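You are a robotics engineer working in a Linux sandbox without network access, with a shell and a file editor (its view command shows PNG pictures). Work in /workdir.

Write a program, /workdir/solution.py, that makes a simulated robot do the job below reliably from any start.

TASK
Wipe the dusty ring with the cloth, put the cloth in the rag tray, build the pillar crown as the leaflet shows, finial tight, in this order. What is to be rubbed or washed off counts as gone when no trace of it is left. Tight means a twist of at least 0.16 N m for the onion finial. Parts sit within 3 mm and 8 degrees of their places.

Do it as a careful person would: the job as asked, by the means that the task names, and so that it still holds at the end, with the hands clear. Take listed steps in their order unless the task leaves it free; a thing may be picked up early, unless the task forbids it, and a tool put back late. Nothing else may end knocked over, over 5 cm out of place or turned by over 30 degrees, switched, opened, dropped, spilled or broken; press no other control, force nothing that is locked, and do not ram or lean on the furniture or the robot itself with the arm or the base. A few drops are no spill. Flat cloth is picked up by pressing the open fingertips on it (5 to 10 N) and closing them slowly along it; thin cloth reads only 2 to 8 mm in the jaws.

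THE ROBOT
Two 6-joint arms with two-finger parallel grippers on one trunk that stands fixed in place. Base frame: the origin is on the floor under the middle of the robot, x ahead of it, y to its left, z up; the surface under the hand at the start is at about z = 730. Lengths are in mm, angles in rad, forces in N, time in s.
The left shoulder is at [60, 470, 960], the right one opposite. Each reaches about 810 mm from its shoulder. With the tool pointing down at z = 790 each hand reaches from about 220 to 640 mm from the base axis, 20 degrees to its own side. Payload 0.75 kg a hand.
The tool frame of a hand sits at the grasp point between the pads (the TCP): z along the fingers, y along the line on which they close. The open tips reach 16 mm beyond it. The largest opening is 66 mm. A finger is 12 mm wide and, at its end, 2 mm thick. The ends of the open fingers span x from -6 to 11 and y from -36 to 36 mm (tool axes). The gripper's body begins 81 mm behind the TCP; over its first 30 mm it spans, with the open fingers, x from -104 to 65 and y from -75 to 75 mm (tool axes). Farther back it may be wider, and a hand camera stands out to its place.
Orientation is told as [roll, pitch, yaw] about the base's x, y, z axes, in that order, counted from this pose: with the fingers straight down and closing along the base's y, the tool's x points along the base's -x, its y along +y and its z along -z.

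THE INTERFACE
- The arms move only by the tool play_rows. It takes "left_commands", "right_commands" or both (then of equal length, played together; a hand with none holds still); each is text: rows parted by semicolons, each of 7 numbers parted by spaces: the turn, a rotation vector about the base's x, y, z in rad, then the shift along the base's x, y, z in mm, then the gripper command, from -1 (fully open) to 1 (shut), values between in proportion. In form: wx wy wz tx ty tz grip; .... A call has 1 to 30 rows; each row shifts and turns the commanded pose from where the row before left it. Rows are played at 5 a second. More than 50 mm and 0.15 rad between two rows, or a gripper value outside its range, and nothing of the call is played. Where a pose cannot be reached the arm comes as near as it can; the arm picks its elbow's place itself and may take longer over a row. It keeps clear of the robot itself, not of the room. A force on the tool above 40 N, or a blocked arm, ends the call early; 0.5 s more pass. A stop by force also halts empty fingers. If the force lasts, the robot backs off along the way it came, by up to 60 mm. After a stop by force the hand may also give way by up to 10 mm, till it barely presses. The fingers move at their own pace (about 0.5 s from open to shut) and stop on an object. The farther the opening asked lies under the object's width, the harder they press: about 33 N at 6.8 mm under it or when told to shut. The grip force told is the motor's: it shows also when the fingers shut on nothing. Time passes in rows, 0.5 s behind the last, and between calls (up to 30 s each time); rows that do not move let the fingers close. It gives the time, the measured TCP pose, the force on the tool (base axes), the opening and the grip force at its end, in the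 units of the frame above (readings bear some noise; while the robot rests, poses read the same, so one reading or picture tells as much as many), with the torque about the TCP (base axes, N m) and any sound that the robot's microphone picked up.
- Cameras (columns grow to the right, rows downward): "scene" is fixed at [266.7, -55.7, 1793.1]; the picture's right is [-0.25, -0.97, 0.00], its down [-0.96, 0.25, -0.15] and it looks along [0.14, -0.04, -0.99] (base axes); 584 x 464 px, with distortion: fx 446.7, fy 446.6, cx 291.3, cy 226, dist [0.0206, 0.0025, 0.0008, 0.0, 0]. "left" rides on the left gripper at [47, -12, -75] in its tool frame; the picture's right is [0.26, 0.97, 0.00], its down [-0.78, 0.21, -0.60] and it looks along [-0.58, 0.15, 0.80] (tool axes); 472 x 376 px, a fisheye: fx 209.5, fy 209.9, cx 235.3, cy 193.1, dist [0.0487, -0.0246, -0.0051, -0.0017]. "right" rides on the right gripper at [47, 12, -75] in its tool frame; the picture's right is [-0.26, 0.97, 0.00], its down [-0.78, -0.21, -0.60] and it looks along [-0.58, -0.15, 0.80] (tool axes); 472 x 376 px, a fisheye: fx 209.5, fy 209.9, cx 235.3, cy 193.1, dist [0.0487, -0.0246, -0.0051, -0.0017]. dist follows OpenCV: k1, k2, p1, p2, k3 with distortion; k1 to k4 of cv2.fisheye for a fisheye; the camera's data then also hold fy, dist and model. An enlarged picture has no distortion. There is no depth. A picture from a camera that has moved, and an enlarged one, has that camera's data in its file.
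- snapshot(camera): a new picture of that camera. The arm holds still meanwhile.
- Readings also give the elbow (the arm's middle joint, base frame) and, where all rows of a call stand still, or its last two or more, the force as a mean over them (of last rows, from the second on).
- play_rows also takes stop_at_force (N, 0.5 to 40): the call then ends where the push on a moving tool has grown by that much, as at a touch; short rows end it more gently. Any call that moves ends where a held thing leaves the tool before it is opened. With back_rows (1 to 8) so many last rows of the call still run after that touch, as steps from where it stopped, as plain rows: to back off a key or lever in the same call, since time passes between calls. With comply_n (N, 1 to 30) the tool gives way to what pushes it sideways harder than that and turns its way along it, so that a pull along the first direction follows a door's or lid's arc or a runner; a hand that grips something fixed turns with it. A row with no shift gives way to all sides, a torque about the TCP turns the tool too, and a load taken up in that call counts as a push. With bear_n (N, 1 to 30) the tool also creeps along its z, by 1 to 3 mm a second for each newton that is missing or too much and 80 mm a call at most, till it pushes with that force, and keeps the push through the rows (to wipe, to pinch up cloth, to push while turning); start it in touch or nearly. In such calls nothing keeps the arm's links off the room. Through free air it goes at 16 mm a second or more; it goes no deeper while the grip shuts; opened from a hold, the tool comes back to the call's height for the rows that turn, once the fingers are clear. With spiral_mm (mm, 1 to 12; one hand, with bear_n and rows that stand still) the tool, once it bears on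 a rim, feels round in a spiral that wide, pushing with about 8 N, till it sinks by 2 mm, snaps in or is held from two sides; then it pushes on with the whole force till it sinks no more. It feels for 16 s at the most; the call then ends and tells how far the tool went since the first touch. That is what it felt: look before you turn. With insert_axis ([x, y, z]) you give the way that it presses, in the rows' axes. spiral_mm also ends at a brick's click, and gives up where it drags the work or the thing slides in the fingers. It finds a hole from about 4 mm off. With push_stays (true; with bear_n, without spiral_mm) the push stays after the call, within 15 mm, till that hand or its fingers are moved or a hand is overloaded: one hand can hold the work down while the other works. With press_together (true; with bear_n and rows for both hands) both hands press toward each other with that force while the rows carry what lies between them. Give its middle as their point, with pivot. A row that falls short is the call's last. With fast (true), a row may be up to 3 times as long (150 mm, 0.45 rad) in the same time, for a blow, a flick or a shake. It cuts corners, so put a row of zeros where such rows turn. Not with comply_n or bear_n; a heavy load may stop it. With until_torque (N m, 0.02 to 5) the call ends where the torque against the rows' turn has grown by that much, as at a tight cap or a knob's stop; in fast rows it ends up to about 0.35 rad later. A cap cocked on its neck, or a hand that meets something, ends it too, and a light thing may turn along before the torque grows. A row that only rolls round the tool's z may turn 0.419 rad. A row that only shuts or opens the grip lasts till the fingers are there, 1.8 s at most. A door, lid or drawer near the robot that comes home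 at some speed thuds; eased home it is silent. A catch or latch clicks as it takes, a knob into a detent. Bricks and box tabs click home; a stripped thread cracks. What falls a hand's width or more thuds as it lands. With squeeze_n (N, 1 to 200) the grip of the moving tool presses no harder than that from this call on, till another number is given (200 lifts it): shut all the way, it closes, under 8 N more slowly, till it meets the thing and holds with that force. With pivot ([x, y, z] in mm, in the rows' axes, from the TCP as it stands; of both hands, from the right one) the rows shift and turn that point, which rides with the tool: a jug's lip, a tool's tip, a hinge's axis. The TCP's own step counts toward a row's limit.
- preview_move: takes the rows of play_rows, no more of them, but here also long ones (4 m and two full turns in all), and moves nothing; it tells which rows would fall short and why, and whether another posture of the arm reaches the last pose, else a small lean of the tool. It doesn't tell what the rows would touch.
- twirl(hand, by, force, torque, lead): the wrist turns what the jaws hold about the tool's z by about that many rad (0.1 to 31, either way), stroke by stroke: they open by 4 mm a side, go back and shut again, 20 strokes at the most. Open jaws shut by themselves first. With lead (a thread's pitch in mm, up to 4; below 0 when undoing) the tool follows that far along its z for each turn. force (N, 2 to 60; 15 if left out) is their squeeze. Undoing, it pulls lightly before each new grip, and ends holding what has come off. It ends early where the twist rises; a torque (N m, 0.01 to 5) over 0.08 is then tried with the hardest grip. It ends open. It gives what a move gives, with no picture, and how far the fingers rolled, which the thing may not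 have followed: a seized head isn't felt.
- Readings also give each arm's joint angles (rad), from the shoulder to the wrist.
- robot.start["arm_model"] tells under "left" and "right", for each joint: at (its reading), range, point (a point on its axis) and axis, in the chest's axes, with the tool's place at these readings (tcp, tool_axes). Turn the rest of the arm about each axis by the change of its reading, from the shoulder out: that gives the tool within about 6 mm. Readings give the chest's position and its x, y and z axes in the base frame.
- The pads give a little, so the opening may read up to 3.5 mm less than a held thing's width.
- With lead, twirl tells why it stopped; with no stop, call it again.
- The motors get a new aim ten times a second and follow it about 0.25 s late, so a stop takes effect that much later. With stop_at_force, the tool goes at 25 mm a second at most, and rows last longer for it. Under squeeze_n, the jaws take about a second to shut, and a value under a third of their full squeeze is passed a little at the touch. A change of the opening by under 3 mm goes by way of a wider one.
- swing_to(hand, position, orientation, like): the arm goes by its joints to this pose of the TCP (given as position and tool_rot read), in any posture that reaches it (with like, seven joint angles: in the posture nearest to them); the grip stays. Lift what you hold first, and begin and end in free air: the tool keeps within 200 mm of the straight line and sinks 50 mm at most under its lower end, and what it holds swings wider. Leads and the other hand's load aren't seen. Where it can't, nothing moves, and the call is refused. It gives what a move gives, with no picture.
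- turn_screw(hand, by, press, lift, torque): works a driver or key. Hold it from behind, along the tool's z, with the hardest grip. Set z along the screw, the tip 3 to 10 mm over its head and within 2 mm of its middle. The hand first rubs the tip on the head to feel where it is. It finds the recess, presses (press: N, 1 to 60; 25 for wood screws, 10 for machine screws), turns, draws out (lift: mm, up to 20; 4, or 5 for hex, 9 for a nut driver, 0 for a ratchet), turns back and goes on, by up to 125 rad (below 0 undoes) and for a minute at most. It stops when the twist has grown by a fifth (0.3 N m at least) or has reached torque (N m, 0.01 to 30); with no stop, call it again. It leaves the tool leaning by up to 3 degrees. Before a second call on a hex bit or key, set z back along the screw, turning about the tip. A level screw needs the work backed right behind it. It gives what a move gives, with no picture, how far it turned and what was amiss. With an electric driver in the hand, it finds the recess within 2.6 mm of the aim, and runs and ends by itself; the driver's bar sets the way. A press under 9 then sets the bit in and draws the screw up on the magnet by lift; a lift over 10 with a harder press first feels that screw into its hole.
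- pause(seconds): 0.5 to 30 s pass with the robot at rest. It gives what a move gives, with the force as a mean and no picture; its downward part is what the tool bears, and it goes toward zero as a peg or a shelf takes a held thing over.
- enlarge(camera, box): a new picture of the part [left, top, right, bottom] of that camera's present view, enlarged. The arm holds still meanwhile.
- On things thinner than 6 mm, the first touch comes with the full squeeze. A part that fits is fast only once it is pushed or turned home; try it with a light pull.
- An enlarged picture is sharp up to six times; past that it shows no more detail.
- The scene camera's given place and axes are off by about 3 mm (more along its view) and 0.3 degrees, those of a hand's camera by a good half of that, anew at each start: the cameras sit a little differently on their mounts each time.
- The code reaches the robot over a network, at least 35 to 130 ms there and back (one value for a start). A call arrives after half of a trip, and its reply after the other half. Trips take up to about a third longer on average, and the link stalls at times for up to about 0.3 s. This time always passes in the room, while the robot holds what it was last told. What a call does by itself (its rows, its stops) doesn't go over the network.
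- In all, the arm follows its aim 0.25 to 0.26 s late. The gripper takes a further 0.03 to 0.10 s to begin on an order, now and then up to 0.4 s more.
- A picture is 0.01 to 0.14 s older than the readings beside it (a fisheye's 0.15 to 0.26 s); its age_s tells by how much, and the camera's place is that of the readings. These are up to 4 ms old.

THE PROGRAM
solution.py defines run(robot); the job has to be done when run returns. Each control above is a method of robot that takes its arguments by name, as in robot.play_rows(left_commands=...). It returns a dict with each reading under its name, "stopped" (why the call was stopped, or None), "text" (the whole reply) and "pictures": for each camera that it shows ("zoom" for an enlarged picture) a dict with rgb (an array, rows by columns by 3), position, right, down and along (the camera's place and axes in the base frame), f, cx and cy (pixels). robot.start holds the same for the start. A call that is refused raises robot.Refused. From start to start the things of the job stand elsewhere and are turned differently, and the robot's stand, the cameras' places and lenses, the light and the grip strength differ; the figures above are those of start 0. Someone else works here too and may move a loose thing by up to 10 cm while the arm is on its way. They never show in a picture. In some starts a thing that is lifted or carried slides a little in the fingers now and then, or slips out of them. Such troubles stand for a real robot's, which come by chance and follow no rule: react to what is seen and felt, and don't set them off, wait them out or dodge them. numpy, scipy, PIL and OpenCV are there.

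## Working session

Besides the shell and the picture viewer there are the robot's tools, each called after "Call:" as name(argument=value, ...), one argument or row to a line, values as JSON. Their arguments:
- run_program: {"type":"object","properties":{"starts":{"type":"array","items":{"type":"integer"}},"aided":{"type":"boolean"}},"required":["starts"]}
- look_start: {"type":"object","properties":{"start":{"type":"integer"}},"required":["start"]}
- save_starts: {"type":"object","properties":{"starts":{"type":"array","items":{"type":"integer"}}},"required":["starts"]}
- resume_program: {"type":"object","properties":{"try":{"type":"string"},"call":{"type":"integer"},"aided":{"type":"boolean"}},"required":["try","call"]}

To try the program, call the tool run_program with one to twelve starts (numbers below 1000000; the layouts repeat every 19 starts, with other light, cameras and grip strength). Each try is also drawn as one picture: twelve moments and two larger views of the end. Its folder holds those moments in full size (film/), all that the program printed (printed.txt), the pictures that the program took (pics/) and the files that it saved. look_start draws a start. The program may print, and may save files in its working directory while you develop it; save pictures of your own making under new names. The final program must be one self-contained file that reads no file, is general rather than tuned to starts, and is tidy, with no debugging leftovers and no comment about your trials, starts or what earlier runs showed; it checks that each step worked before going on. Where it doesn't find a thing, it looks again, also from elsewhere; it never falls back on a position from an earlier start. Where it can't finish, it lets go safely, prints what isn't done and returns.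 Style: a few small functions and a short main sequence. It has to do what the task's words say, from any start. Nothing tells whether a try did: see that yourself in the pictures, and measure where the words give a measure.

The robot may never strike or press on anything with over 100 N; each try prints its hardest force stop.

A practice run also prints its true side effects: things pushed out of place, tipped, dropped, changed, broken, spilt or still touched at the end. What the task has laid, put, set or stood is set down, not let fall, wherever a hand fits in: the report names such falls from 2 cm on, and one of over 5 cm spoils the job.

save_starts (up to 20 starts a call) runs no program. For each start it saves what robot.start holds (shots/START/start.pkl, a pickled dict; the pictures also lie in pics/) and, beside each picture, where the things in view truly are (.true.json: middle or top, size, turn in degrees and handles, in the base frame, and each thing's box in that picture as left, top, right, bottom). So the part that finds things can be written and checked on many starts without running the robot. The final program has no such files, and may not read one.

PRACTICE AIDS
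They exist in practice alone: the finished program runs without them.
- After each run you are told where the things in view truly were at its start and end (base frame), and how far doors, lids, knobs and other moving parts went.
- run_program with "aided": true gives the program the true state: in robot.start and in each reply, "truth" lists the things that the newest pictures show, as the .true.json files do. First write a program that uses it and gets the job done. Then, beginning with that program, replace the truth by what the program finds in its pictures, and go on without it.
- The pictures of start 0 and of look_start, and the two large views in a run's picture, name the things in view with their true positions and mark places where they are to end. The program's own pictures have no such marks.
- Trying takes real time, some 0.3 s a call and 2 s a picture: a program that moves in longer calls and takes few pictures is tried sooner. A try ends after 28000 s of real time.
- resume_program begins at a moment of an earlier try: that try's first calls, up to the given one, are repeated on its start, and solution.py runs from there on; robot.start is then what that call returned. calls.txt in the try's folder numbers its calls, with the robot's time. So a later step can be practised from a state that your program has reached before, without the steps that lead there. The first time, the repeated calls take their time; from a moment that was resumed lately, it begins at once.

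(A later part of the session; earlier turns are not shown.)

```bash
cd /workdir; cat src/c_view.py src/d_solid.py src/e_survey.py
```

```text
# ---------------------------------------------------------------- pictures

def axes_of(picture):
    return np.array([picture['right'], picture['down'], picture['along']]).T


def sample(image, u):
    """Image values at pixel positions u[..., 2]."""
    flat = u.reshape(-1, 2).T[::-1]
    layers = image.reshape(*image.shape[:2], -1).transpose(2, 0, 1)
    return np.stack([map_coordinates(a, flat, order=1, mode='nearest') for a in layers], -1).reshape(*u.shape[:-1], -1)


def grain_of(image):
    """The direction of the local edge as (cos, sin) of twice its normal's angle, shrunk where it is faint."""
    gx, gy = (cv2.Sobel(image, cv2.CV_32F, *d, scale=1 / 8) for d in ((1, 0), (0, 1)))
    parts = np.stack([(gx * gx - gy * gy).sum(2), (2 * gx * gy).sum(2), (gx * gx + gy * gy).sum(2)], -1)
    parts = cv2.GaussianBlur(parts, (0, 0), 0.7)
    return parts[..., :2] / (parts[..., 2:] + 0.03)


class View:
    """A picture with the pose and the lens of its camera."""

    def __init__(self, picture, pose=None, camera='scene'):
        self.camera, self.covers = camera, []
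        self.rgb = np.asarray(picture['rgb'], np.float32)
        self.eye, self.axes = pose or (np.array(picture['position']), axes_of(picture))
        self.focal = np.array([picture['f'], picture.get('fy') or picture['f']])
        self.middle = np.array([picture['cx'], picture['cy']])
        self.fisheye = picture.get('model') == 'fisheye'
        self.k = np.zeros(4) if picture.get('dist') is None else picture['dist']
        self.size = np.array(self.rgb.shape[1::-1])
        self.smooth = cv2.GaussianBlur(self.rgb, (0, 0), 0.8)
        self.green = (self.smooth[..., 1] - self.smooth[..., 0]) / (self.smooth.sum(2) + 40)
        self.grain = grain_of(np.sqrt(self.smooth + 4))
        self.clear = np.zeros(self.rgb.shape[:2], np.uint8)
        self.clear[3:-3, 3:-3] = 1
        if self.fisheye:
            rows, columns = np.indices(self.clear.shape)
            self.clear[np.hypot(columns - self.middle[0], rows - self.middle[1]) > 1.07 * self.focal[0]] = 0

    def project(self, points, pose=None):
        eye, axes = pose or (self.eye, self.axes)
        d = (points - eye) @ axes
        off, k = norm(d[..., :2]) + 1e-9, self.k
        if self.fisheye:
            t = np.minimum(np.arctan2(off, d[..., 2]), 1.35)
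            radius = t * (1 + t ** 2 * (k[0] + t ** 2 * (k[1] + t ** 2 * (k[2] + t ** 2 * k[3]))))
        else:
            t = off / np.maximum(d[..., 2], 1)
            radius = t * (1 + t ** 2 * (k[0] + t ** 2 * k[1]))
        return d[..., :2] * (radius / off)[..., None] * self.focal + self.middle

    def shows(self, u):
        at = np.clip(np.rint(u), 0, self.size - 1).astype(int)
        return self.clear[at[..., 1], at[..., 0]] > 0

    def hide(self, points, margin=0):
        """Leave out what a convex body through these points covers."""
        hull = cv2.convexHull(np.rint(np.clip(self.project(points), -9999, 9999)).astype(np.int32))
        cv2.fillConvexPoly(self.clear, hull, 0)
        cv2.polylines(self.clear, [hull], True, 0, 2 * margin + 1)
        self.covers.append(points)

    def enlarge(self, robot, points):
        """A new, closer view that takes in these points."""
        u = self.project(points)
        box = np.r_[np.clip(u.min(0) - 4, 0, self.size - 30), np.clip(u.max(0) + 4, 29, self.size - 1)]
        picture = robot.enlarge(camera=self.camera, box=[int(v) for v in box])['pictures']['zoom']
        view = View(picture, (self.eye, self.axes), self.camera)
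        for cover in self.covers:
            view.hide(cover, 3)
        return view

    def exposure(self):
        """How bright the board looks."""
        green = self.smooth[self.green > 0.015]
        return np.median(green.sum(-1)) if len(green) > 100 else 300.0

    def board_edges(self, lines):
        """Strength of the step from wood to green along search lines."""
        colour, green = sample(self.smooth, lines), sample(self.green, lines)[..., 0]
        tint = colour[..., 1] - colour[..., 0]
        woody = (green < -0.015) & (colour[..., 2] > 0.42 * colour[..., 0])
        near = np.ones((1, 9), np.uint8)
        both = cv2.dilate(np.uint8(woody), near) & cv2.dilate(np.uint8(green > 0.015), near)
        return np.maximum(tint[:, 2:] - tint[:, :-2], 0) * both[:, 1:-1] / 6

    def any_edges(self, lines):
        """Strength of any change of colour along search lines."""
        colour = np.sqrt(sample(self.smooth, lines) + 4)
        return norm(colour[:, 2:] - colour[:, :-2]) / 0.5


def match(views, outline, pixels, spread, reaches, edges=View.any_edges):
    """Fit parameters, expected at zero within spread, so that model curves lie on the pictures' edges.

    outline(x, view) gives points and tangents; pixels(x, view, points) projects them.
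    Returns the parameters and the share of the visible points that lie on an edge.
    """
    spread = np.array(spread, float)
    x = np.zeros(len(spread))
    for reach in reaches:
        found = [nearest_edges(view, *outline(x, view), pixels, x, spread, reach, edges) for view in views]
        J, gap, weight = (np.concatenate(part) for part in zip(*found))
        step = np.zeros(len(x))
        for scale in (reach / 1.5, reach / 3, reach / 5, reach / 5):
            w = weight / (1 + ((gap - J @ step) / max(scale, 0.4)) ** 2) / max(scale, 1) ** 2
            step = np.linalg.solve(J.T * w @ J + np.eye(len(x)), J.T * w @ gap - x / spread)
        x = x + step * spread
    return x, weight @ (np.abs(gap - J @ step) < 1) / (len(gap) + 10)


def nearest_edges(view, points, tangents, pixels, x, spread, reach, edges):
    """For each visible point: how it moves with x, the way to the best edge across it, and a weight."""
    u = pixels(x, view, points)
    seen = view.shows(u)
    points, tangents, u = points[seen], tangents[seen], u[seen]
    if not len(u):
        return np.zeros((0, len(x))), np.zeros(0), np.zeros(0)
    across = unit(pixels(x, view, points + 0.1 * tangents) - u)[:, ::-1] * [1, -1]
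    offsets = np.arange(-reach - 1, reach + 1.1, 0.5)
    lines = u[:, None] + offsets[:, None] * across[:, None]
    offsets, strength = offsets[1:-1], edges(view, lines) * view.shows(lines[:, 1:-1])
    before, here, after = strength[:, :-2], strength[:, 1:-1], strength[:, 2:]
    peaks = np.sqrt(here) * (here >= before) * (here > after) * np.exp(-0.7 * (offsets[1:-1] / reach) ** 2)
    best = np.arange(len(u)), peaks.argmax(1)
    fine = (after - before)[best] / (4 * (2 * here - before - after)[best] + 1e-6)
    J = [((pixels(x + d, view, points) - u) * across).sum(1) * 100 for d in np.diag(spread) / 100]
    return np.array(J).T, offsets[1:-1][best[1]] + np.clip(fine, -0.3, 0.3), np.minimum(here[best], 1) * (peaks[best] > 0)


def polygon(points, count):
    """Points and tangents along the sides of a closed polygon."""
    sides = np.roll(points, -1, 0) - points
    along = points[:, None] + np.linspace(0.04, 0.96, count)[:, None] * sides[:, None]
    return along.reshape(-1, 3), np.repeat(unit(sides), count, 0)


# ---------------------------------------------------------------- turned parts

Sighting = namedtuple('Sighting', 'score quality pose')


class Solid:
    """A turned body, given by its half section as (radius, height) corners, counter-clockwise."""

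    def __init__(self, section, crease=0.5):
        self.section, self.crease = np.array(section, float), crease
        self.radius, self.height = self.section.max(0)
        self.inside = np.zeros((int(self.height * 5) + 12, int(self.radius * 5) + 12), np.uint8)
        cv2.fillPoly(self.inside, [np.rint(self.section * 5 + [0, 5]).astype(np.int32)], 1)
        self.hull = np.array([heading(a) * self.radius + UP * z for a in range(0, 360, 30) for z in (0, self.height)])
        self.bore = min(z for r, z in section if r < 14)  # the height at which its hole begins

    def upside_down(self):
        return Solid((self.section * [1, -1] + [0, self.height])[::-1], self.crease)

    def profile(self):
        """The corners of the outer side, from the bottom up."""
        heights = self.section[:, 1]
        first, last = (np.argmax(self.section[:, 0] * (heights == z)) for z in (0, self.height))
        return np.roll(self.section, -first, 0)[:(last - first) % len(heights) + 1]

    def outline(self, eye):
        """Points and tangents of the rims and the silhouette seen from eye, in the body's own axes."""
        start, side = self.section, np.roll(self.section, -1, 0) - self.section
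        normal = unit(side)[:, ::-1] * [1, -1]
        # A face at the angle a from the eye's side looks toward the eye where swing * cos(a) + bias > 0.
        swing = normal[:, 0] * norm(eye[:2])
        bias = normal[:, 1] * eye[2] - (normal * start).sum(1)
        curves = []
        for i, (r, z) in enumerate(start):
            a = np.linspace(-np.pi, np.pi, int(r * 2.2), endpoint=False)
            if normal[i] @ normal[i - 1] > self.crease:
                a = a[(swing[i] * np.cos(a) + bias[i]) * (swing[i - 1] * np.cos(a) + bias[i - 1]) < 0]
            curves += [(r, z, b, 0, 0, 1, *unit(normal[i] + normal[i - 1])) for b in a]
            if abs(bias[i]) < abs(swing[i]) and r + side[i, 0] / 2 > 1:
                a, count = np.arccos(-bias[i] / swing[i]), int(norm(side[i]) / 2.5 + 0.7)
                curves += [(*(start[i] + side[i] * (k + 0.5) / count), b, *unit(side[i]), 0, *normal[i])
                           for k in range(count) for b in (a, -a)]
        r, z, a, dr, dz, da, nr, nz = np.array(curves).T
        c, s = np.cos(a + np.arctan2(eye[1], eye[0])), np.sin(a + np.arctan2(eye[1], eye[0]))
        points, tangents = np.c_[r * c, r * s, z], np.c_[dr * c - da * s, dr * s + da * c, dz]
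        clear = points + 0.4 * np.c_[nr * c, nr * s, nz]
        rays = clear[:, None] + np.arange(0.6, 65, 0.6)[:, None] * unit(eye - points)[:, None]
        cell = np.clip(np.rint(np.stack([rays[..., 2] + 1, norm(rays[..., :2])], -1) * 5), 0, np.array(self.inside.shape) - 1)
        seen = ~self.inside[cell[..., 0].astype(int), cell[..., 1].astype(int)].any(1)
        return points[seen], tangents[seen]


def arc(radius, height, first, last, count):
    a = np.radians(np.linspace(first, last, count))
    return list(np.round(np.c_[radius * np.cos(a), height + radius * np.sin(a)], 1))


def stepped_ring(a, b, c, sheet=0.7):
    outer = [(a, 0), (a, 12.1), (b, 12.1), (b, 18.2), (c, 18.2), (c, 24), (13.1, 24)]
    return Solid([(a - sheet, 0), *outer, (13.1, 24 - sheet), *np.subtract(outer[-2:0:-1], sheet)])


def mirrored(half, height, crease):
    """A ring with a chamfered bore whose upper half mirrors the lower one."""
    half = [(13.05, 0.8), (13.85, 0), *half]
    return Solid(half + [(r, height - z) for r, z in half[::-1] if z < height / 2], crease)


WIDE_RING, NARROW_RING = stepped_ring(30.05, 25.6, 21.5), stepped_ring(24.9, 22.5, 19.8)
FLIPPED_RING = NARROW_RING.upside_down()
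BAND = mirrored([(17.4, 0), (18.15, 1), (18.35, 2.7), (18.15, 4.3), (17.4, 5.3), (18.15, 6.3), (18.35, 8)], 16, 0.8)
GLOBE = mirrored([*arc(27.45, 22, -53.3, -12.4, 6), (26.3, 18.6), (28.25, 22)], 44, 0.92)
FINIAL = Solid([(0, 0), (26.6, 0), (26.6, 3.1), (13.9, 3.1), (13.9, 12.8), *arc(21.2, 31.6, -54, 46, 9),
                (9, 51), (5.6, 55), (3.7, 59.5), (2, 66), (0, 67)], 0.8)


def evidence(view, points, tangents, shifts):
    """For each shift of the curves: their length on the picture's edges, less a toll on the rest, and their length in sight."""
    u = view.project(points)
    t = unit(view.project(points + 0.1 * tangents) - u)
    rays = unit(points - view.eye) * norm(points.mean(0) - view.eye)
    weight = 1 / np.exp(-(norm(rays[:, None] - rays) / 2.8) ** 2).sum(1)
    at = view.project(points + shifts[:, None])
    seen = view.shows(at)
    at = np.clip(np.rint(at), 0, view.size - 1).astype(int)
    grain = view.grain[at[..., 1], at[..., 0]]
    agree = grain[..., 0] * (t[:, 1] ** 2 - t[:, 0] ** 2) - grain[..., 1] * 2 * t[:, 0] * t[:, 1]
    return ((agree - 0.3) * seen) @ weight, seen @ weight


def grid(reach, step, *directions):
    ticks = np.arange(-reach, reach + 0.01, step)
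    return np.stack(np.meshgrid(*[ticks] * len(directions)), -1).reshape(-1, len(directions)) @ np.array(directions)


def posed_outline(solid, pose, eye):
    p, R = pose
    points, tangents = solid.outline((eye - p) @ R)
    return p + points @ R.T, tangents @ R.T


def refine(view, solid, pose, spread, frame, reaches=(4, 3, 2, 2)):
    """Fit a solid's pose; spread holds the expected shifts and turns along the axes of frame."""
    def moved(x):
        return pose[0] + frame @ x[:3], turn(frame @ x[3:]) @ pose[1]

    def outline(x, view):
        p, R = moved(x)
        return solid.outline((view.eye - p) @ R)

    def pixels(x, view, points):
        p, R = moved(x)
        return view.project(p + points @ R.T)

    pose = moved(match([view], outline, pixels, spread, reaches)[0])
    score, length = evidence(view, *posed_outline(solid, pose, view.eye), np.zeros((1, 3)))
    return Sighting(score[0], score[0] / (length[0] + 5), pose)


def locate(view, solid, guesses, shifts, spread, frame=np.eye(3), tries=3):
    """Search round the guessed poses, refine the best places and return the best Sighting."""
    found = []
    for p, R in guesses:
        scores = evidence(view, *posed_outline(solid, (p, R), view.eye), shifts)[0]
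        for _ in range(tries):
            best = shifts[scores.argmax()]
            found.append((scores.max(), (p + best, R)))
            scores[norm(shifts - best) < 3] = -np.inf
    found.sort(key=lambda f: -f[0])
    return max((refine(view, solid, pose, spread, frame) for _, pose in found[:tries]), key=lambda f: f.score)


# ---------------------------------------------------------------- the bench and what is on it

PARK = np.array([-0.7, -0.3, 2.0, 0, 1.4, 0])
LOOKOUTS = np.array([[0.15, -0.4, 2.28, 0.86, 0.74, 1.74], [0.59, -0.22, 2.06, 0.0, 1.13, 0.24],
                     [0.23, 0.42, 1.43, 0.91, 1.7, -0.19], [0.69, 0.36, 1.26, 0.0, 1.49, -2.1],
                     [1.3, 0.38, 1.42, -1.09, 1.3, -1.07]])
CELL = 2.5
MAP = np.stack(np.meshgrid(np.arange(120, 800, CELL), np.arange(-700, 700, CELL), [0.0], indexing='ij'), -1)[:, :, 0]
Block = namedtuple('Block', 'centre size yaw radius top')


def gap_to(block, points):
    """Level distance of points from a rounded block, negative inside."""
    d = np.abs(((points - block.centre) @ turn(UP * block.yaw))[..., :2]) - np.array(block.size) / 2
    return norm(np.maximum(d, 0)) + np.minimum(d.max(-1), 0) - block.radius


def box_corners(block, bottom):
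    flat = corners(level(block.centre), np.add(block.size, 2 * block.radius), block.yaw)
    return np.vstack([flat + UP * bottom, flat + UP * block.top])


class Part:
    """A piece of the crown. Its pose is in the base frame, or in the tool frame of its holder."""

    def __init__(self, name, solid, pinch):
        self.name, self.solid, self.pinch = name, solid, pinch
        self.pose = self.holder = None
        self.fitted = False

    def fills(self, width):
        """Whether fingers that stand this far apart can be holding it."""
        girth = 2 * np.interp(self.pinch, *self.solid.profile().T[::-1])
        return girth - 8 < width < 2 * self.solid.radius + 3

    def block(self):
        p, R = self.pose
        lean = norm(R[:2, 2])
        top = max(p[2], p[2] + R[2, 2] * self.solid.height) + lean * self.solid.radius
        return Block(p + R[:, 2] * self.solid.height / 2, (0, 0), 0, self.solid.radius + lean * self.solid.height / 2, top)


class Bench:
    """The robot's arms and all that it knows of the table."""

    def __init__(self, robot):
        self.robot = robot
        self.left, self.right = self.arms = Arm(robot, 'left'), Arm(robot, 'right')
        self.rings = [Part('dusty ring', WIDE_RING, 10), Part('first band', BAND, 10), Part('globe', GLOBE, 22),
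                      Part('second band', BAND, 10), Part('bright ring', NARROW_RING, 10)]
        self.finial = Part('finial', FINIAL, 31)
        self.parts = self.rings + [self.finial]
        self.board = self.tray = self.plate = self.cloth = self.cloth_holder = self.scene_pose = None
        self.wiped = self.cloth_taken = self.stowed = False

    def loose(self):
        return [part for part in self.parts if not part.fitted and not part.holder]

    def load(self, arm):
        """Points round what a hand holds, in its tool axes."""
        cloth = [cuboid((-85, 85), (-35, 35), (0, 70))] * (self.cloth_holder is arm)
        return cloth + [place_points(part.pose, part.solid.hull) for part in self.parts if part.holder is arm]

    def stack_height(self):
        return COLLAR + sum(part.solid.height for part in self.rings if part.fitted)

    def column(self):
        """The pillar, and what sits on it."""
        blocks, top = [Block(self.plate.centre, (0, 0), 0, 12.5, BOARD + STUD_TOP)], BOARD + COLLAR
        for part in self.parts:
            if part.fitted:
                top += part.solid.height
                blocks.append(blocks[0]._replace(radius=part.solid.radius, top=top))
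        return blocks

    def stack(self, bare=False):
        """The pillar with the rings on it, or only its bare length, as one solid whose heights count from the board."""
        section, z = [], COLLAR
        for part in self.rings:
            if part.fitted:
                section += [(r, z + h) for r, h in part.solid.profile()]
                z += part.solid.height
        z = min(z, PILLAR_TOP - 2.5)
        section = [] if bare else [(r, h) for r, h in section if h <= z or r > 20]
        section += [(12.5, z), (12.5, PILLAR_TOP - 2.1), (10.4, PILLAR_TOP), (3.9, PILLAR_TOP), (3.9, STUD_TOP - 1.5), (2.9, STUD_TOP)]
        return Solid([(0, section[0][1]), *section, (0, STUD_TOP)], 0.8)

    def move_plate(self, place):
        self.plate = self.plate._replace(centre=level(place))

    def zoom(self, views, place, radius):
        place = level(place, BOARD + 15)
        view = min(views, key=lambda v: norm(level(v.eye - place)) + 1000 * (not v.shows(v.project(place))))
        return view.enlarge(self.robot, place + grid(radius - 5, radius - 5, EX, EY))


def overhead(views, z):
    """The map of the table in the colours of the nearest view that shows each place at height z; black if none does."""
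    colours, nearest = np.zeros(MAP.shape), np.full(MAP.shape[:2], np.inf)
    for view in views:
        u, distance = view.project(MAP + UP * z), norm(MAP - level(view.eye))
        better = view.shows(u) & (distance < nearest)
        colours[better], nearest[better] = sample(view.smooth, u[better]) * 300 / view.exposure(), distance[better]
    return colours


def tint(colours, a, b):
    return (colours[..., a] - colours[..., b]) / (colours.sum(-1) + 40)


def disc(diameter):
    return cv2.getStructuringElement(cv2.MORPH_ELLIPSE, (int(diameter / CELL) | 1,) * 2)


def best_cover(votes, size, yaws, top):
    """The mean vote under the best placed rectangle of that size on the map, and the rectangle."""
    around, found = grid(norm(size) // (2 * CELL) * CELL, CELL, EY, EX), []
    for yaw in np.radians(yaws):
        inside = np.float32(gap_to(Block(np.zeros(3), size, yaw, 0, top), around) < 0).reshape(int(len(around) ** 0.5), -1)
        cover = cv2.filter2D(np.float32(votes), -1, inside / inside.sum(), borderType=cv2.BORDER_CONSTANT)
        cover = cv2.GaussianBlur(cover, (0, 0), 2)
        found.append((cover.max(), Block(MAP.reshape(-1, 3)[cover.argmax()], size, yaw, 0, top)))
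    return max(found, key=lambda f: f[0])


def find_board(bench, scene):
    """Fit the board's outline; its known size also corrects the scene camera's pose."""
    colours = overhead([scene], BOARD)
    rough = best_cover(1.0 * (tint(colours, 1, 0) > 0.015) - (tint(colours, 0, 1) > 0.04), BOARD_SIZE, range(70, 111, 2), BOARD)[1]

    def camera(x):
        return scene.eye + x[3:6], turn(x[6:]) @ scene.axes

    def pixels(x, view, points):
        return view.project(level(rough.centre + x[:3], BOARD) + points @ turn(UP * (rough.yaw + x[2])).T, camera(x))

    x, share = match([scene], lambda x, view: polygon(corners(np.zeros(3), BOARD_SIZE, 0), 60), pixels,
                     [20, 20, 0.05, 1, 1, 4, 0.003, 0.003, 0.001], [12, 8, 4, 2, 2], View.board_edges)
    if share > 0.25:
        bench.board = Block(level(rough.centre + x[:3]), BOARD_SIZE, rough.yaw + x[2], 0, BOARD)
        bench.scene_pose = camera(x)


def find_tray(bench, views):
    share, tray = best_cover(tint(overhead(views, BOARD + 20), 1, 2) > 0.14, TRAY_SIZE, range(0, 90, 2), BOARD + 25)
    return tray if share > 0.6 else None


def find_cloth(bench, views):
    colours = overhead(views, TABLE + 15)
    outside = gap_to(bench.board, MAP)
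    near = (outside > 0) & (outside < 350) & (np.abs(MAP[..., 0] - bench.board.centre[0]) < BOARD_SIZE[1] / 2 + 20)
    wood = np.median(colours[near & (colours.sum(-1) > 150) & (outside < 200)], 0)
    pale = np.uint8(near & (colours[..., 2] > 1.3 * wood[2]) & (colours[..., 0] > 0.9 * wood[0]))
    pale = cv2.morphologyEx(cv2.morphologyEx(pale, cv2.MORPH_CLOSE, disc(25)), cv2.MORPH_OPEN, disc(30))
    labels = cv2.connectedComponents(pale)[1]
    patch = MAP[labels == 1 + np.bincount(labels.ravel(), minlength=2)[1:].argmax()]
    if len(patch) * CELL ** 2 < 8000:
        return None
    _, size, degrees = cv2.minAreaRect(np.float32(patch[:, :2]))
    return Block(patch.mean(0), size, np.radians(degrees), 0, TABLE + 40)


def find_plate(bench, views):
    colours = overhead(views, BOARD + 10)
    grey = (tint(colours, 1, 0) < 0.015) & (tint(colours, 0, 2) < 0.11) & (colours.sum(-1) > 0) & (gap_to(bench.board, MAP) < 0)
    rough = best_cover(grey, PLATE_SIZE, range(0, 90, 10), BOARD + 10)[1].centre
    view, shifts = bench.zoom(views, rough, 115), grid(30, 1.5, EX, EY)

    def rim(yaw):
        return polygon(corners(level(rough, BOARD + 9), np.subtract(PLATE_SIZE, 2), yaw), 16)

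    pillar = posed_outline(bench.stack(), upright(rough), view.eye)
    yaws = np.radians(np.arange(0, 90, 2))
    scores = np.array([evidence(view, *rim(yaw), shifts)[0] for yaw in yaws]) + evidence(view, *pillar, shifts)[0]
    yaw, shift = np.unravel_index(scores.argmax(), scores.shape)
    return Block(rough + shifts[shift], PLATE_SIZE, yaws[yaw], 0, BOARD + 10) if scores.max() > 12 else None


def odd_spots(bench, views, count):
    """Places on and beside the board that have neither its colour nor the table's."""
    colours = overhead(views, BOARD + 15)
    outside, warmth = gap_to(bench.board, MAP), tint(colours, 0, 2)
    near = (colours.sum(-1) > 0) & (outside < 130) & (np.abs(MAP[..., 0] - bench.board.centre[0]) < BOARD_SIZE[1] / 2 - 4)
    wooden = np.abs(warmth - np.median(warmth[near & (outside > 20)])) < 0.06
    odd, spots = near & (tint(colours, 1, 0) < 0.015) & ~(wooden & (outside > -12)), []
    while len(spots) < count:
        cover = cv2.GaussianBlur(cv2.filter2D(np.float32(odd), -1, np.float32(disc(42)) / disc(42).sum()), (0, 0), 3)
        if cover.max() < 0.16:
            break
        spots.append(MAP.reshape(-1, 3)[cover.argmax()])
        odd &= norm(MAP - spots[-1]) > 46
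    return spots


def rest_poses(bench, solid, place):
    """The ways in which a part may stand near a place: on the board, on the table, or tilted over the edge."""
    outside = gap_to(bench.board, place)
    poses = [(level(place, z), np.eye(3)) for z, fits in ((BOARD, outside < 15), (TABLE, outside > 5)) if fits]
    if -15 < outside < 45:
        outward = unit(np.array([gap_to(bench.board, place + d) - outside for d in np.eye(3)]))
        poses += [(level(place, TABLE + solid.radius * np.sin(a)), turn(np.cross(UP, outward) * a)) for a in (0.28, 0.42)]
    return poses


def finish_of(view, pose):
    """What the part at a pose seems to be covered with: brass, dust or bare steel."""
    colours = sample(view.smooth, view.project(place_points(pose, np.array([heading(a) * 16 + UP * 18 for a in range(0, 360, 15)]))))
    if np.median(tint(colours, 0, 2)) > 0.17:
        return 'brass'
    return 'dust' if np.median(colours.sum(1)) > 1.35 * view.exposure() else 'steel'


def find_parts(bench, views, parts):
    """Tell parts apart by fitting each one's shape at each odd spot."""
    finishes = {BAND: 'brass', WIDE_RING: 'steel' if bench.wiped else 'dust'}
    sightings, merits = [], []
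    for spot in odd_spots(bench, views, len(parts) + 3):
        view = bench.zoom(views, spot, 85)
        fits = {solid: locate(view, solid, rest_poses(bench, solid, spot), grid(24, 1.2, EX, EY), [2, 2, 1, 0.03, 0.03, 0.03], tries=2)
                for solid in {part.solid for part in parts}}
        finish = finish_of(view, max(fits.values(), key=lambda fit: fit.quality).pose)
        sightings.append(fits)
        merits.append([fits[part.solid].quality - 0.12 * (finish != finishes.get(part.solid, 'steel')) for part in parts])
    if merits:
        for i, j in zip(*linear_sum_assignment(np.maximum(merits, 0.2), maximize=True)):
            if merits[i][j] > 0.25:
                parts[j].pose = sightings[i][parts[j].solid].pose


def calibrate(bench, arm):
    """Find the arm's joint offsets and its camera's seat from pictures of the board."""
    readings = {}
    for q in [*LOOKOUTS, overview(arm)]:
        arm.swing(q)
        readings[arm.look()] = arm.q
    arm.swing(PARK)
    rim = polygon(box_corners(bench.board, BOARD)[:4], 40)
    spread = np.r_[[0.04] * 6, [6.0] * 3, [1.0] * 3, [0.003] * 3, 3.0]
    arm.errors, share = match(list(readings), lambda x, view: rim,
                              lambda x, view, points: view.project(points, arm.camera(readings[view], x)),
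                              spread, [40, 30, 20, 10, 5, 3, 2], View.board_edges)
    if share < 0.3:
        raise Trouble('the %s camera does not make out the board' % arm.side)


def overview(arm, x=380, y=170):
    """A posture from which the hand's camera sees its side of the table."""
    return arm.solve(np.array([x, y * arm.sign, 1080]), tool(0, 0))


def past_hand(bench, arm):
    """The hand camera's view without the fingers and what they hold."""
    view = arm.look()
    for points in fingers(arm.width) + bench.load(arm):
        view.hide(place_points(arm.pose(), points), 2)
    return view


def viewpoints(bench):
    """Views of the whole table, from one place after another."""
    for spot in ((380, 170), None, (440, 330), (320, 130)):
        for arm in bench.arms:
            arm.opening = 0
            arm.swing(overview(arm, *spot) if spot else PARK)
        if spot:
            yield [past_hand(bench, arm) for arm in bench.arms]
        else:
            yield [View(bench.robot.snapshot(camera='scene')['pictures']['scene'], bench.scene_pose)]


def survey(bench):
    """Find everything on the table anew."""
    bench.tray = bench.plate = bench.cloth = None
    for part in bench.loose():
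        part.pose = None
    for views in viewpoints(bench):
        bench.tray = bench.tray or find_tray(bench, views)
        bench.plate = bench.plate or find_plate(bench, views)
        bench.cloth = None if bench.cloth_taken else bench.cloth or find_cloth(bench, views)
        if not (bench.tray and bench.plate and (bench.cloth or bench.cloth_taken)):
            continue
        known = [bench.tray._replace(radius=7), bench.plate._replace(radius=3), *bench.column()]
        known += [part.block() for part in bench.loose() if part.pose] + ([bench.cloth._replace(radius=5)] if bench.cloth else [])
        for view in views:
            for block in known:
                view.hide(box_corners(block, BOARD))
        missing = [part for part in bench.loose() if not part.pose]
        if missing:
            find_parts(bench, views, missing)
        if all(part.pose for part in bench.loose()):
            return
    raise Trouble('not everything on the table is in sight')
```

```bash
cd /workdir; cat src/f_plan.py src/g_handle.py
```

```text
# ---------------------------------------------------------------- finding room for the hands

Stance = namedtuple('Stance', 'cost arm hold rotation')
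BUILD_TILTS, ANY_TILTS = (45, 41, 50), (0, 20, 35, 50)


def cost_of(plan):
    return plan[0]


def obstacles(bench, skip=None, pillar=True):
    behind = bench.board.centre + EX * (BOARD_SIZE[1] / 2 + 200)
    leaflet = [Block(behind + EX * back, (400, 2000), 0, 0, top) for back, top in ((25, 800), (45, 900), (75, 1000))]
    trunk = Block(np.zeros(3), (400, 1400), 0, 0, 845)
    parts = [part.block() for part in bench.loose() if part.pose and part is not skip]
    built = [bench.plate, *bench.column()] * pillar
    return [block for block in (trunk, *leaflet, bench.tray, bench.cloth, *built, *parts) if block]


def clearance(blocks, points):
    return min(np.maximum(gap_to(block, points), points[:, 2] - block.top).min() for block in blocks)


def strain(q):
    """How near a posture is to the arm's limits; infinite beyond them."""
    if q is None:
        return np.inf
    span = (UPPER_ARM + FOREARM) * np.cos((q[2] - ELBOW_BEND) / 2)
    if span > 580 or q[2] > 2.9 or not 0.33 < q[4] < 2.1 or abs(q[3]) > 2.5 or abs(q[5]) > 2.9:
        return np.inf
    return (max(span - 510, 0) / 25) ** 2 + (max(0.65 - q[4], 0) / 0.2) ** 2 + (q[3] / 1.1) ** 2 + (q[5] / 2) ** 2


def ideal_hold(part, tilt):
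    """A part's pose in the tool's axes when the fingers lean by tilt against its axis."""
    R = tool(0, tilt).T
    return (PINCH if tilt else UP * 4) - R[:, 2] * part.pinch, R


def opening_for(part):
    return min(2 * part.solid.radius + 18, WIDE_OPEN)


def aim(stance, pose):
    """The tool's pose, turned about as in a stance, with which the held part has that pose."""
    R = align(stance.rotation @ stance.hold[1][:, 2], pose[1][:, 2]) @ stance.rotation
    return pose[0] - R @ stance.hold[0], R


def best_stance(bench, arm, pose, holds, opening, blocks, shift=UP * 50, yaws=range(0, 360, 10), back=0):
    """The easiest way for a hand to be at a part that has this pose, to go on by shift, and to draw back."""
    best, hand = Stance(np.inf, arm, None, None), np.vstack(fingers(opening) + PALM)
    for rank, hold in enumerate(holds):
        for yaw in np.radians(yaws):
            p, R = compose((pose[0], pose[1] @ turn(UP * yaw)), invert(hold))
            q = arm.solve(p, R)
            cost = 0.3 * rank + max(strain(q), strain(arm.solve(p + shift, R)))
            if cost < best.cost:
                points = arm.body(q, hand)
                room = clearance(blocks, np.vstack([points, points + shift / 2, points + shift - level(R[:, 2]) * back]))
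                if room > 5 and clearance([bench.board], points) > 0 and points[:, 2].min() > TABLE:
                    best = min(best, Stance(cost + (max(20 - room, 0) / 6) ** 2, arm, hold, R), key=cost_of)
    return best


def grasp_for(bench, arm, part, tilts, pose=None):
    holds = [ideal_hold(part, tilt) for tilt in tilts]
    return best_stance(bench, arm, pose or part.pose, holds, opening_for(part), obstacles(bench, part))


def travel(bench, arm, goal):
    """Take an arm to a posture, arching over whatever stands between."""
    if goal is None:
        raise Trouble('out of reach of the %s hand' % arm.side)
    blocks = obstacles(bench) + [bench.board._replace(radius=300)]
    hand = np.vstack(fingers(max(arm.opening, arm.width)) + PALM + bench.load(arm))

    def room(path):
        return np.array([clearance(blocks, arm.body(q, hand)) for q in path])

    def shortfall(path):
        gone = np.cumsum(norm(np.diff([arm.pose(q)[0] for q in [arm.q, *path]], axis=0)))
        ends = room([arm.q, goal]) - 2
        needed = np.minimum(25, np.minimum(ends[0] + 0.2 * gone, ends[1] + 0.2 * (gone[-1] - gone)))
        return max(0, (needed - room(path)).max())

    def route(lift, step=1):
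        stops = [arm.q, *(raised(arm, q, lift) for q in (arm.q, goal)), goal]
        return [q for a, b in zip(stops, stops[1:]) if norm(a - b) > 1e-3 for q in arm.joint_path(a, b, step)] or [goal]

    arm.follow(route(min((0, 840, 880, 920, 960, 1000, 1050), key=lambda lift: shortfall(route(lift, 0.4)))))


def raised(arm, q, height):
    """A posture with the tool above its place at q, at least at that height, drawn in where the arm is too short."""
    p, R = arm.pose(q)
    if p[2] >= height:
        return q
    inward = unit(level(arm.shoulder - p))
    postures = [arm.solve(level(p, height) + inward * d, R) for d in (0, 15, 30, 50, -30)]
    return next((found for found in postures if strain(found) < max(strain(q) + 1, 6)), q - np.eye(6)[1] * (height - p[2]) / 500)


def take_turn(bench, arm):
    """Clear the way for one arm by parking the other."""
    for other in bench.arms:
        if other is not arm and np.abs(other.q - PARK).max() > 0.1:
            travel(bench, other, PARK)

# ---------------------------------------------------------------- picking and placing

def sharpen(robot, view, solid, guesses, spread, frame=np.eye(3), focus=None):
    """Refine the guessed poses in an enlarged picture and return the best."""
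    view = view.enlarge(robot, place_points(guesses[0], solid.hull if focus is None else focus))
    return max((refine(view, solid, pose, spread, frame, (10, 7, 5, 3, 3)) for pose in guesses), key=lambda f: f.score).pose


def sight(view, name, solid, pose, reach, lean=0.01):
    """The exact pose of something that is expected within reach of a pose."""
    guesses = [above(pose, dz) for dz in (0, -3, 3)[:1 + 2 * (reach > 5)]]
    found = locate(view, solid, guesses, grid(reach, 0.7, EX, EY), [2, 2, 2, lean, lean, lean])
    if found.quality < 0.2:
        raise Trouble('the %s is not where it was' % name)
    return found.pose


def swung(part, pose, axis, most, step):
    """A pose and its neighbours, turned by up to so many degrees about the line on which the part is pinched."""
    p, R = pose
    pinch = p + R[:, 2] * part.pinch
    swings = [turn(axis * np.radians(a)) for a in sorted(np.arange(-most, most + 1, step), key=abs)]
    return [(pinch + S @ (p - pinch), S @ R) for S in swings]


def check_hold(part, view):
    """See how a part now sits between the fingers."""
    arm = part.holder
    if not part.fills(arm.width):
        raise Trouble('the %s has slipped out of the fingers' % part.name)
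    pose, axes = compose(arm.pose(), part.pose), arm.pose()[1]
    for reach, swing in ((5, 10), (14, 60)):
        shifts = (grid(reach, 1, axes[:, 0], axes[:, 2]) + grid(1, 1, axes[:, 1])[:, None]).reshape(-1, 3)
        found = locate(view, part.solid, swung(part, pose, axes[:, 1], swing, 5), shifts, [2, 1, 2, 0.02, 0.1, 0.02], axes)
        if found.quality > 0.2:
            break
    if found.quality < 0.1:
        raise Trouble('the %s has shifted in the fingers' % part.name)
    pose = sharpen(arm.robot, view, part.solid, swung(part, found.pose, axes[:, 1], 9, 3), [1, 1, 1, 0.015, 0.04, 0.015], axes)
    part.pose = compose(invert(arm.pose()), pose)


def close_on(part, arm, pose):
    """Shut the fingers on a part at a pose, which centres it between them."""
    p, R = compose(invert(arm.pose()), pose)
    arm.grip(0)
    if not part.fills(arm.width):
        raise Trouble('the fingers did not close on the %s' % part.name)
    part.pose, part.holder = (p - EY * (p + R[:, 2] * part.pinch), R), arm


def pick(bench, part, stance):
    """Look at a part from above, go down round it, close the fingers and lift it."""
    arm, rise = stance.arm, part.solid.height + 22
    take_turn(bench, arm)
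    arm.opening = opening_for(part)
    travel(bench, arm, arm.solve(*aim(stance, above(part.pose, rise))))
    lean = 0.01 if part.pose[1][2, 2] > 0.99 else 0.06
    for reach, height in ((16, rise - 12), (4, 0)):
        view = arm.look()
        part.pose = sight(view, part.name, part.solid, part.pose, reach, lean)
        if not height:
            part.pose = sharpen(bench.robot, view, part.solid, [part.pose], [2, 2, 2, lean, lean, lean])
        arm.move(*aim(stance, above(part.pose, height)), step=7)
    close_on(part, arm, part.pose)
    arm.shift(UP * 30)
    check_hold(part, arm.look())


def let_go(part, pose, rise):
    arm = part.holder
    arm.grip(opening_for(part))
    part.pose, part.holder = pose, None
    arm.shift(UP * rise)


def set_down(bench, part, place):
    arm, pose = part.holder, upright(place)
    stance = best_stance(bench, arm, pose, [part.pose], opening_for(part), obstacles(bench))
    if stance.hold is None:
        raise Trouble('no room to set the %s down' % part.name)
    take_turn(bench, arm)
    travel(bench, arm, arm.solve(*aim(stance, above(pose, 25))))
    check_hold(part, arm.look())
    arm.move(*aim(stance._replace(hold=part.pose), above(pose, 5)), step=6)
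    arm.press(3)
    let_go(part, pose, part.solid.height + 25)


def free_places(bench, part, avoid=()):
    """Places on the board with room for a part."""
    places = bench.board.centre + grid(280, 25, EX, EY)
    room = np.min([gap_to(block, places) for block in [*obstacles(bench, part), *avoid]], 0) - part.solid.radius
    return places[(room > 20) & (gap_to(bench.board, places) < -part.solid.radius - 12)]


def best_place(bench, part, grasps, tilt, avoid=()):
    """The best of some grasps, and where to set the part down with it for the left hand to pick it up at this tilt."""
    places = [(grasp_for(bench, bench.left, part, [tilt], upright(place)).cost, place) for place in free_places(bench, part, avoid)]
    best = np.inf, None, None
    for later, place in sorted(places, key=cost_of):
        for grasp in grasps:
            if later + grasp.cost < best[0]:
                drop = best_stance(bench, grasp.arm, upright(place), [grasp.hold], opening_for(part), obstacles(bench, part))
                best = min(best, (later + grasp.cost + drop.cost, grasp, place), key=cost_of)
    if best[1] is None:
        raise Trouble('no way to bring the %s to the left hand' % part.name)
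    return best[1:]


def relay(bench, part, tilt, avoid=()):
    """Carry a part to where the left hand can pick it up at this tilt."""
    grasps = [grasp_for(bench, arm, part, [lean]) for arm in bench.arms for lean in ANY_TILTS]
    grasp, place = best_place(bench, part, grasps, tilt, avoid)
    pick(bench, part, grasp)
    set_down(bench, part, place)


def fetch(bench, part, tilts):
    """Get a part into the left hand, by way of another place if need be."""
    if part.holder:
        return
    if grasp_for(bench, bench.left, part, tilts).cost > 9:
        relay(bench, part, tilts[0])
    stance = grasp_for(bench, bench.left, part, tilts)
    if stance.hold is None:
        raise Trouble('no room to grasp the %s' % part.name)
    pick(bench, part, stance)


def facing(bench, pose, distance, tilt=0):
    """The right hand's pose on the axis of a presented ring, with its fingers across those of the left."""
    axis = pose[1][:, 2]
    across = unit(np.cross(axis, bench.left.pose()[1][:, 1]))
    R = np.array([np.cross(across, axis), across, axis]).T @ turn(-EY * np.radians(tilt))
    return pose[0] - axis * distance - R @ PINCH, R


def present(bench, ring, tilt=0):
    """Hold a ring up in the left hand, underside toward the right hand; returns its pose as the right hand sees it."""
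    left, right = bench.arms
    fetch(bench, ring, BUILD_TILTS)
    postures = [left.solve(np.array([390.0, 0, z]), tool(-100, 90, 150)) for z in (930, 980, 1040)]
    travel(bench, left, max(postures, key=lambda q: min(clearance(obstacles(bench), left.body(q, np.vstack(PALM))), 25)))
    p, R = pose = compose(left.pose(), ring.pose)
    right.opening = WIDE_OPEN
    travel(bench, right, right.solve(*facing(bench, pose, 90, tilt)))
    right.move(*facing(bench, pose, 40, tilt))
    found = locate(right.look(), ring.solid, [(p + R[:, 2] * d, R) for d in (0, -4, 4, -8, 8)],
                   grid(16, 0.8, *R.T[:2]), [3, 3, 3, 0.03, 0.03, 0.03])
    if found.quality < 0.2:
        raise Trouble('the right hand does not see the %s' % ring.name)
    return found.pose


def flip(bench, ring):
    """Turn a ring over by passing it to the right hand, which sets it down."""
    left, right = bench.arms
    pose = present(bench, ring, 30)
    right.move(*facing(bench, pose, -5, 30), step=6)
    close_on(ring, right, pose)
    ring.pose = compose(ring.pose, (UP * ring.solid.height, turn(EX * np.pi)))
    ring.solid, ring.pinch = FLIPPED_RING, 20
    left.grip(WIDE_OPEN)
    left.shift(-left.pose()[1][:, 2] * 70)
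    check_hold(ring, right.look())
    set_down(bench, ring, best_place(bench, ring, [Stance(0, right, ring.pose, None)], BUILD_TILTS[0])[1])
```

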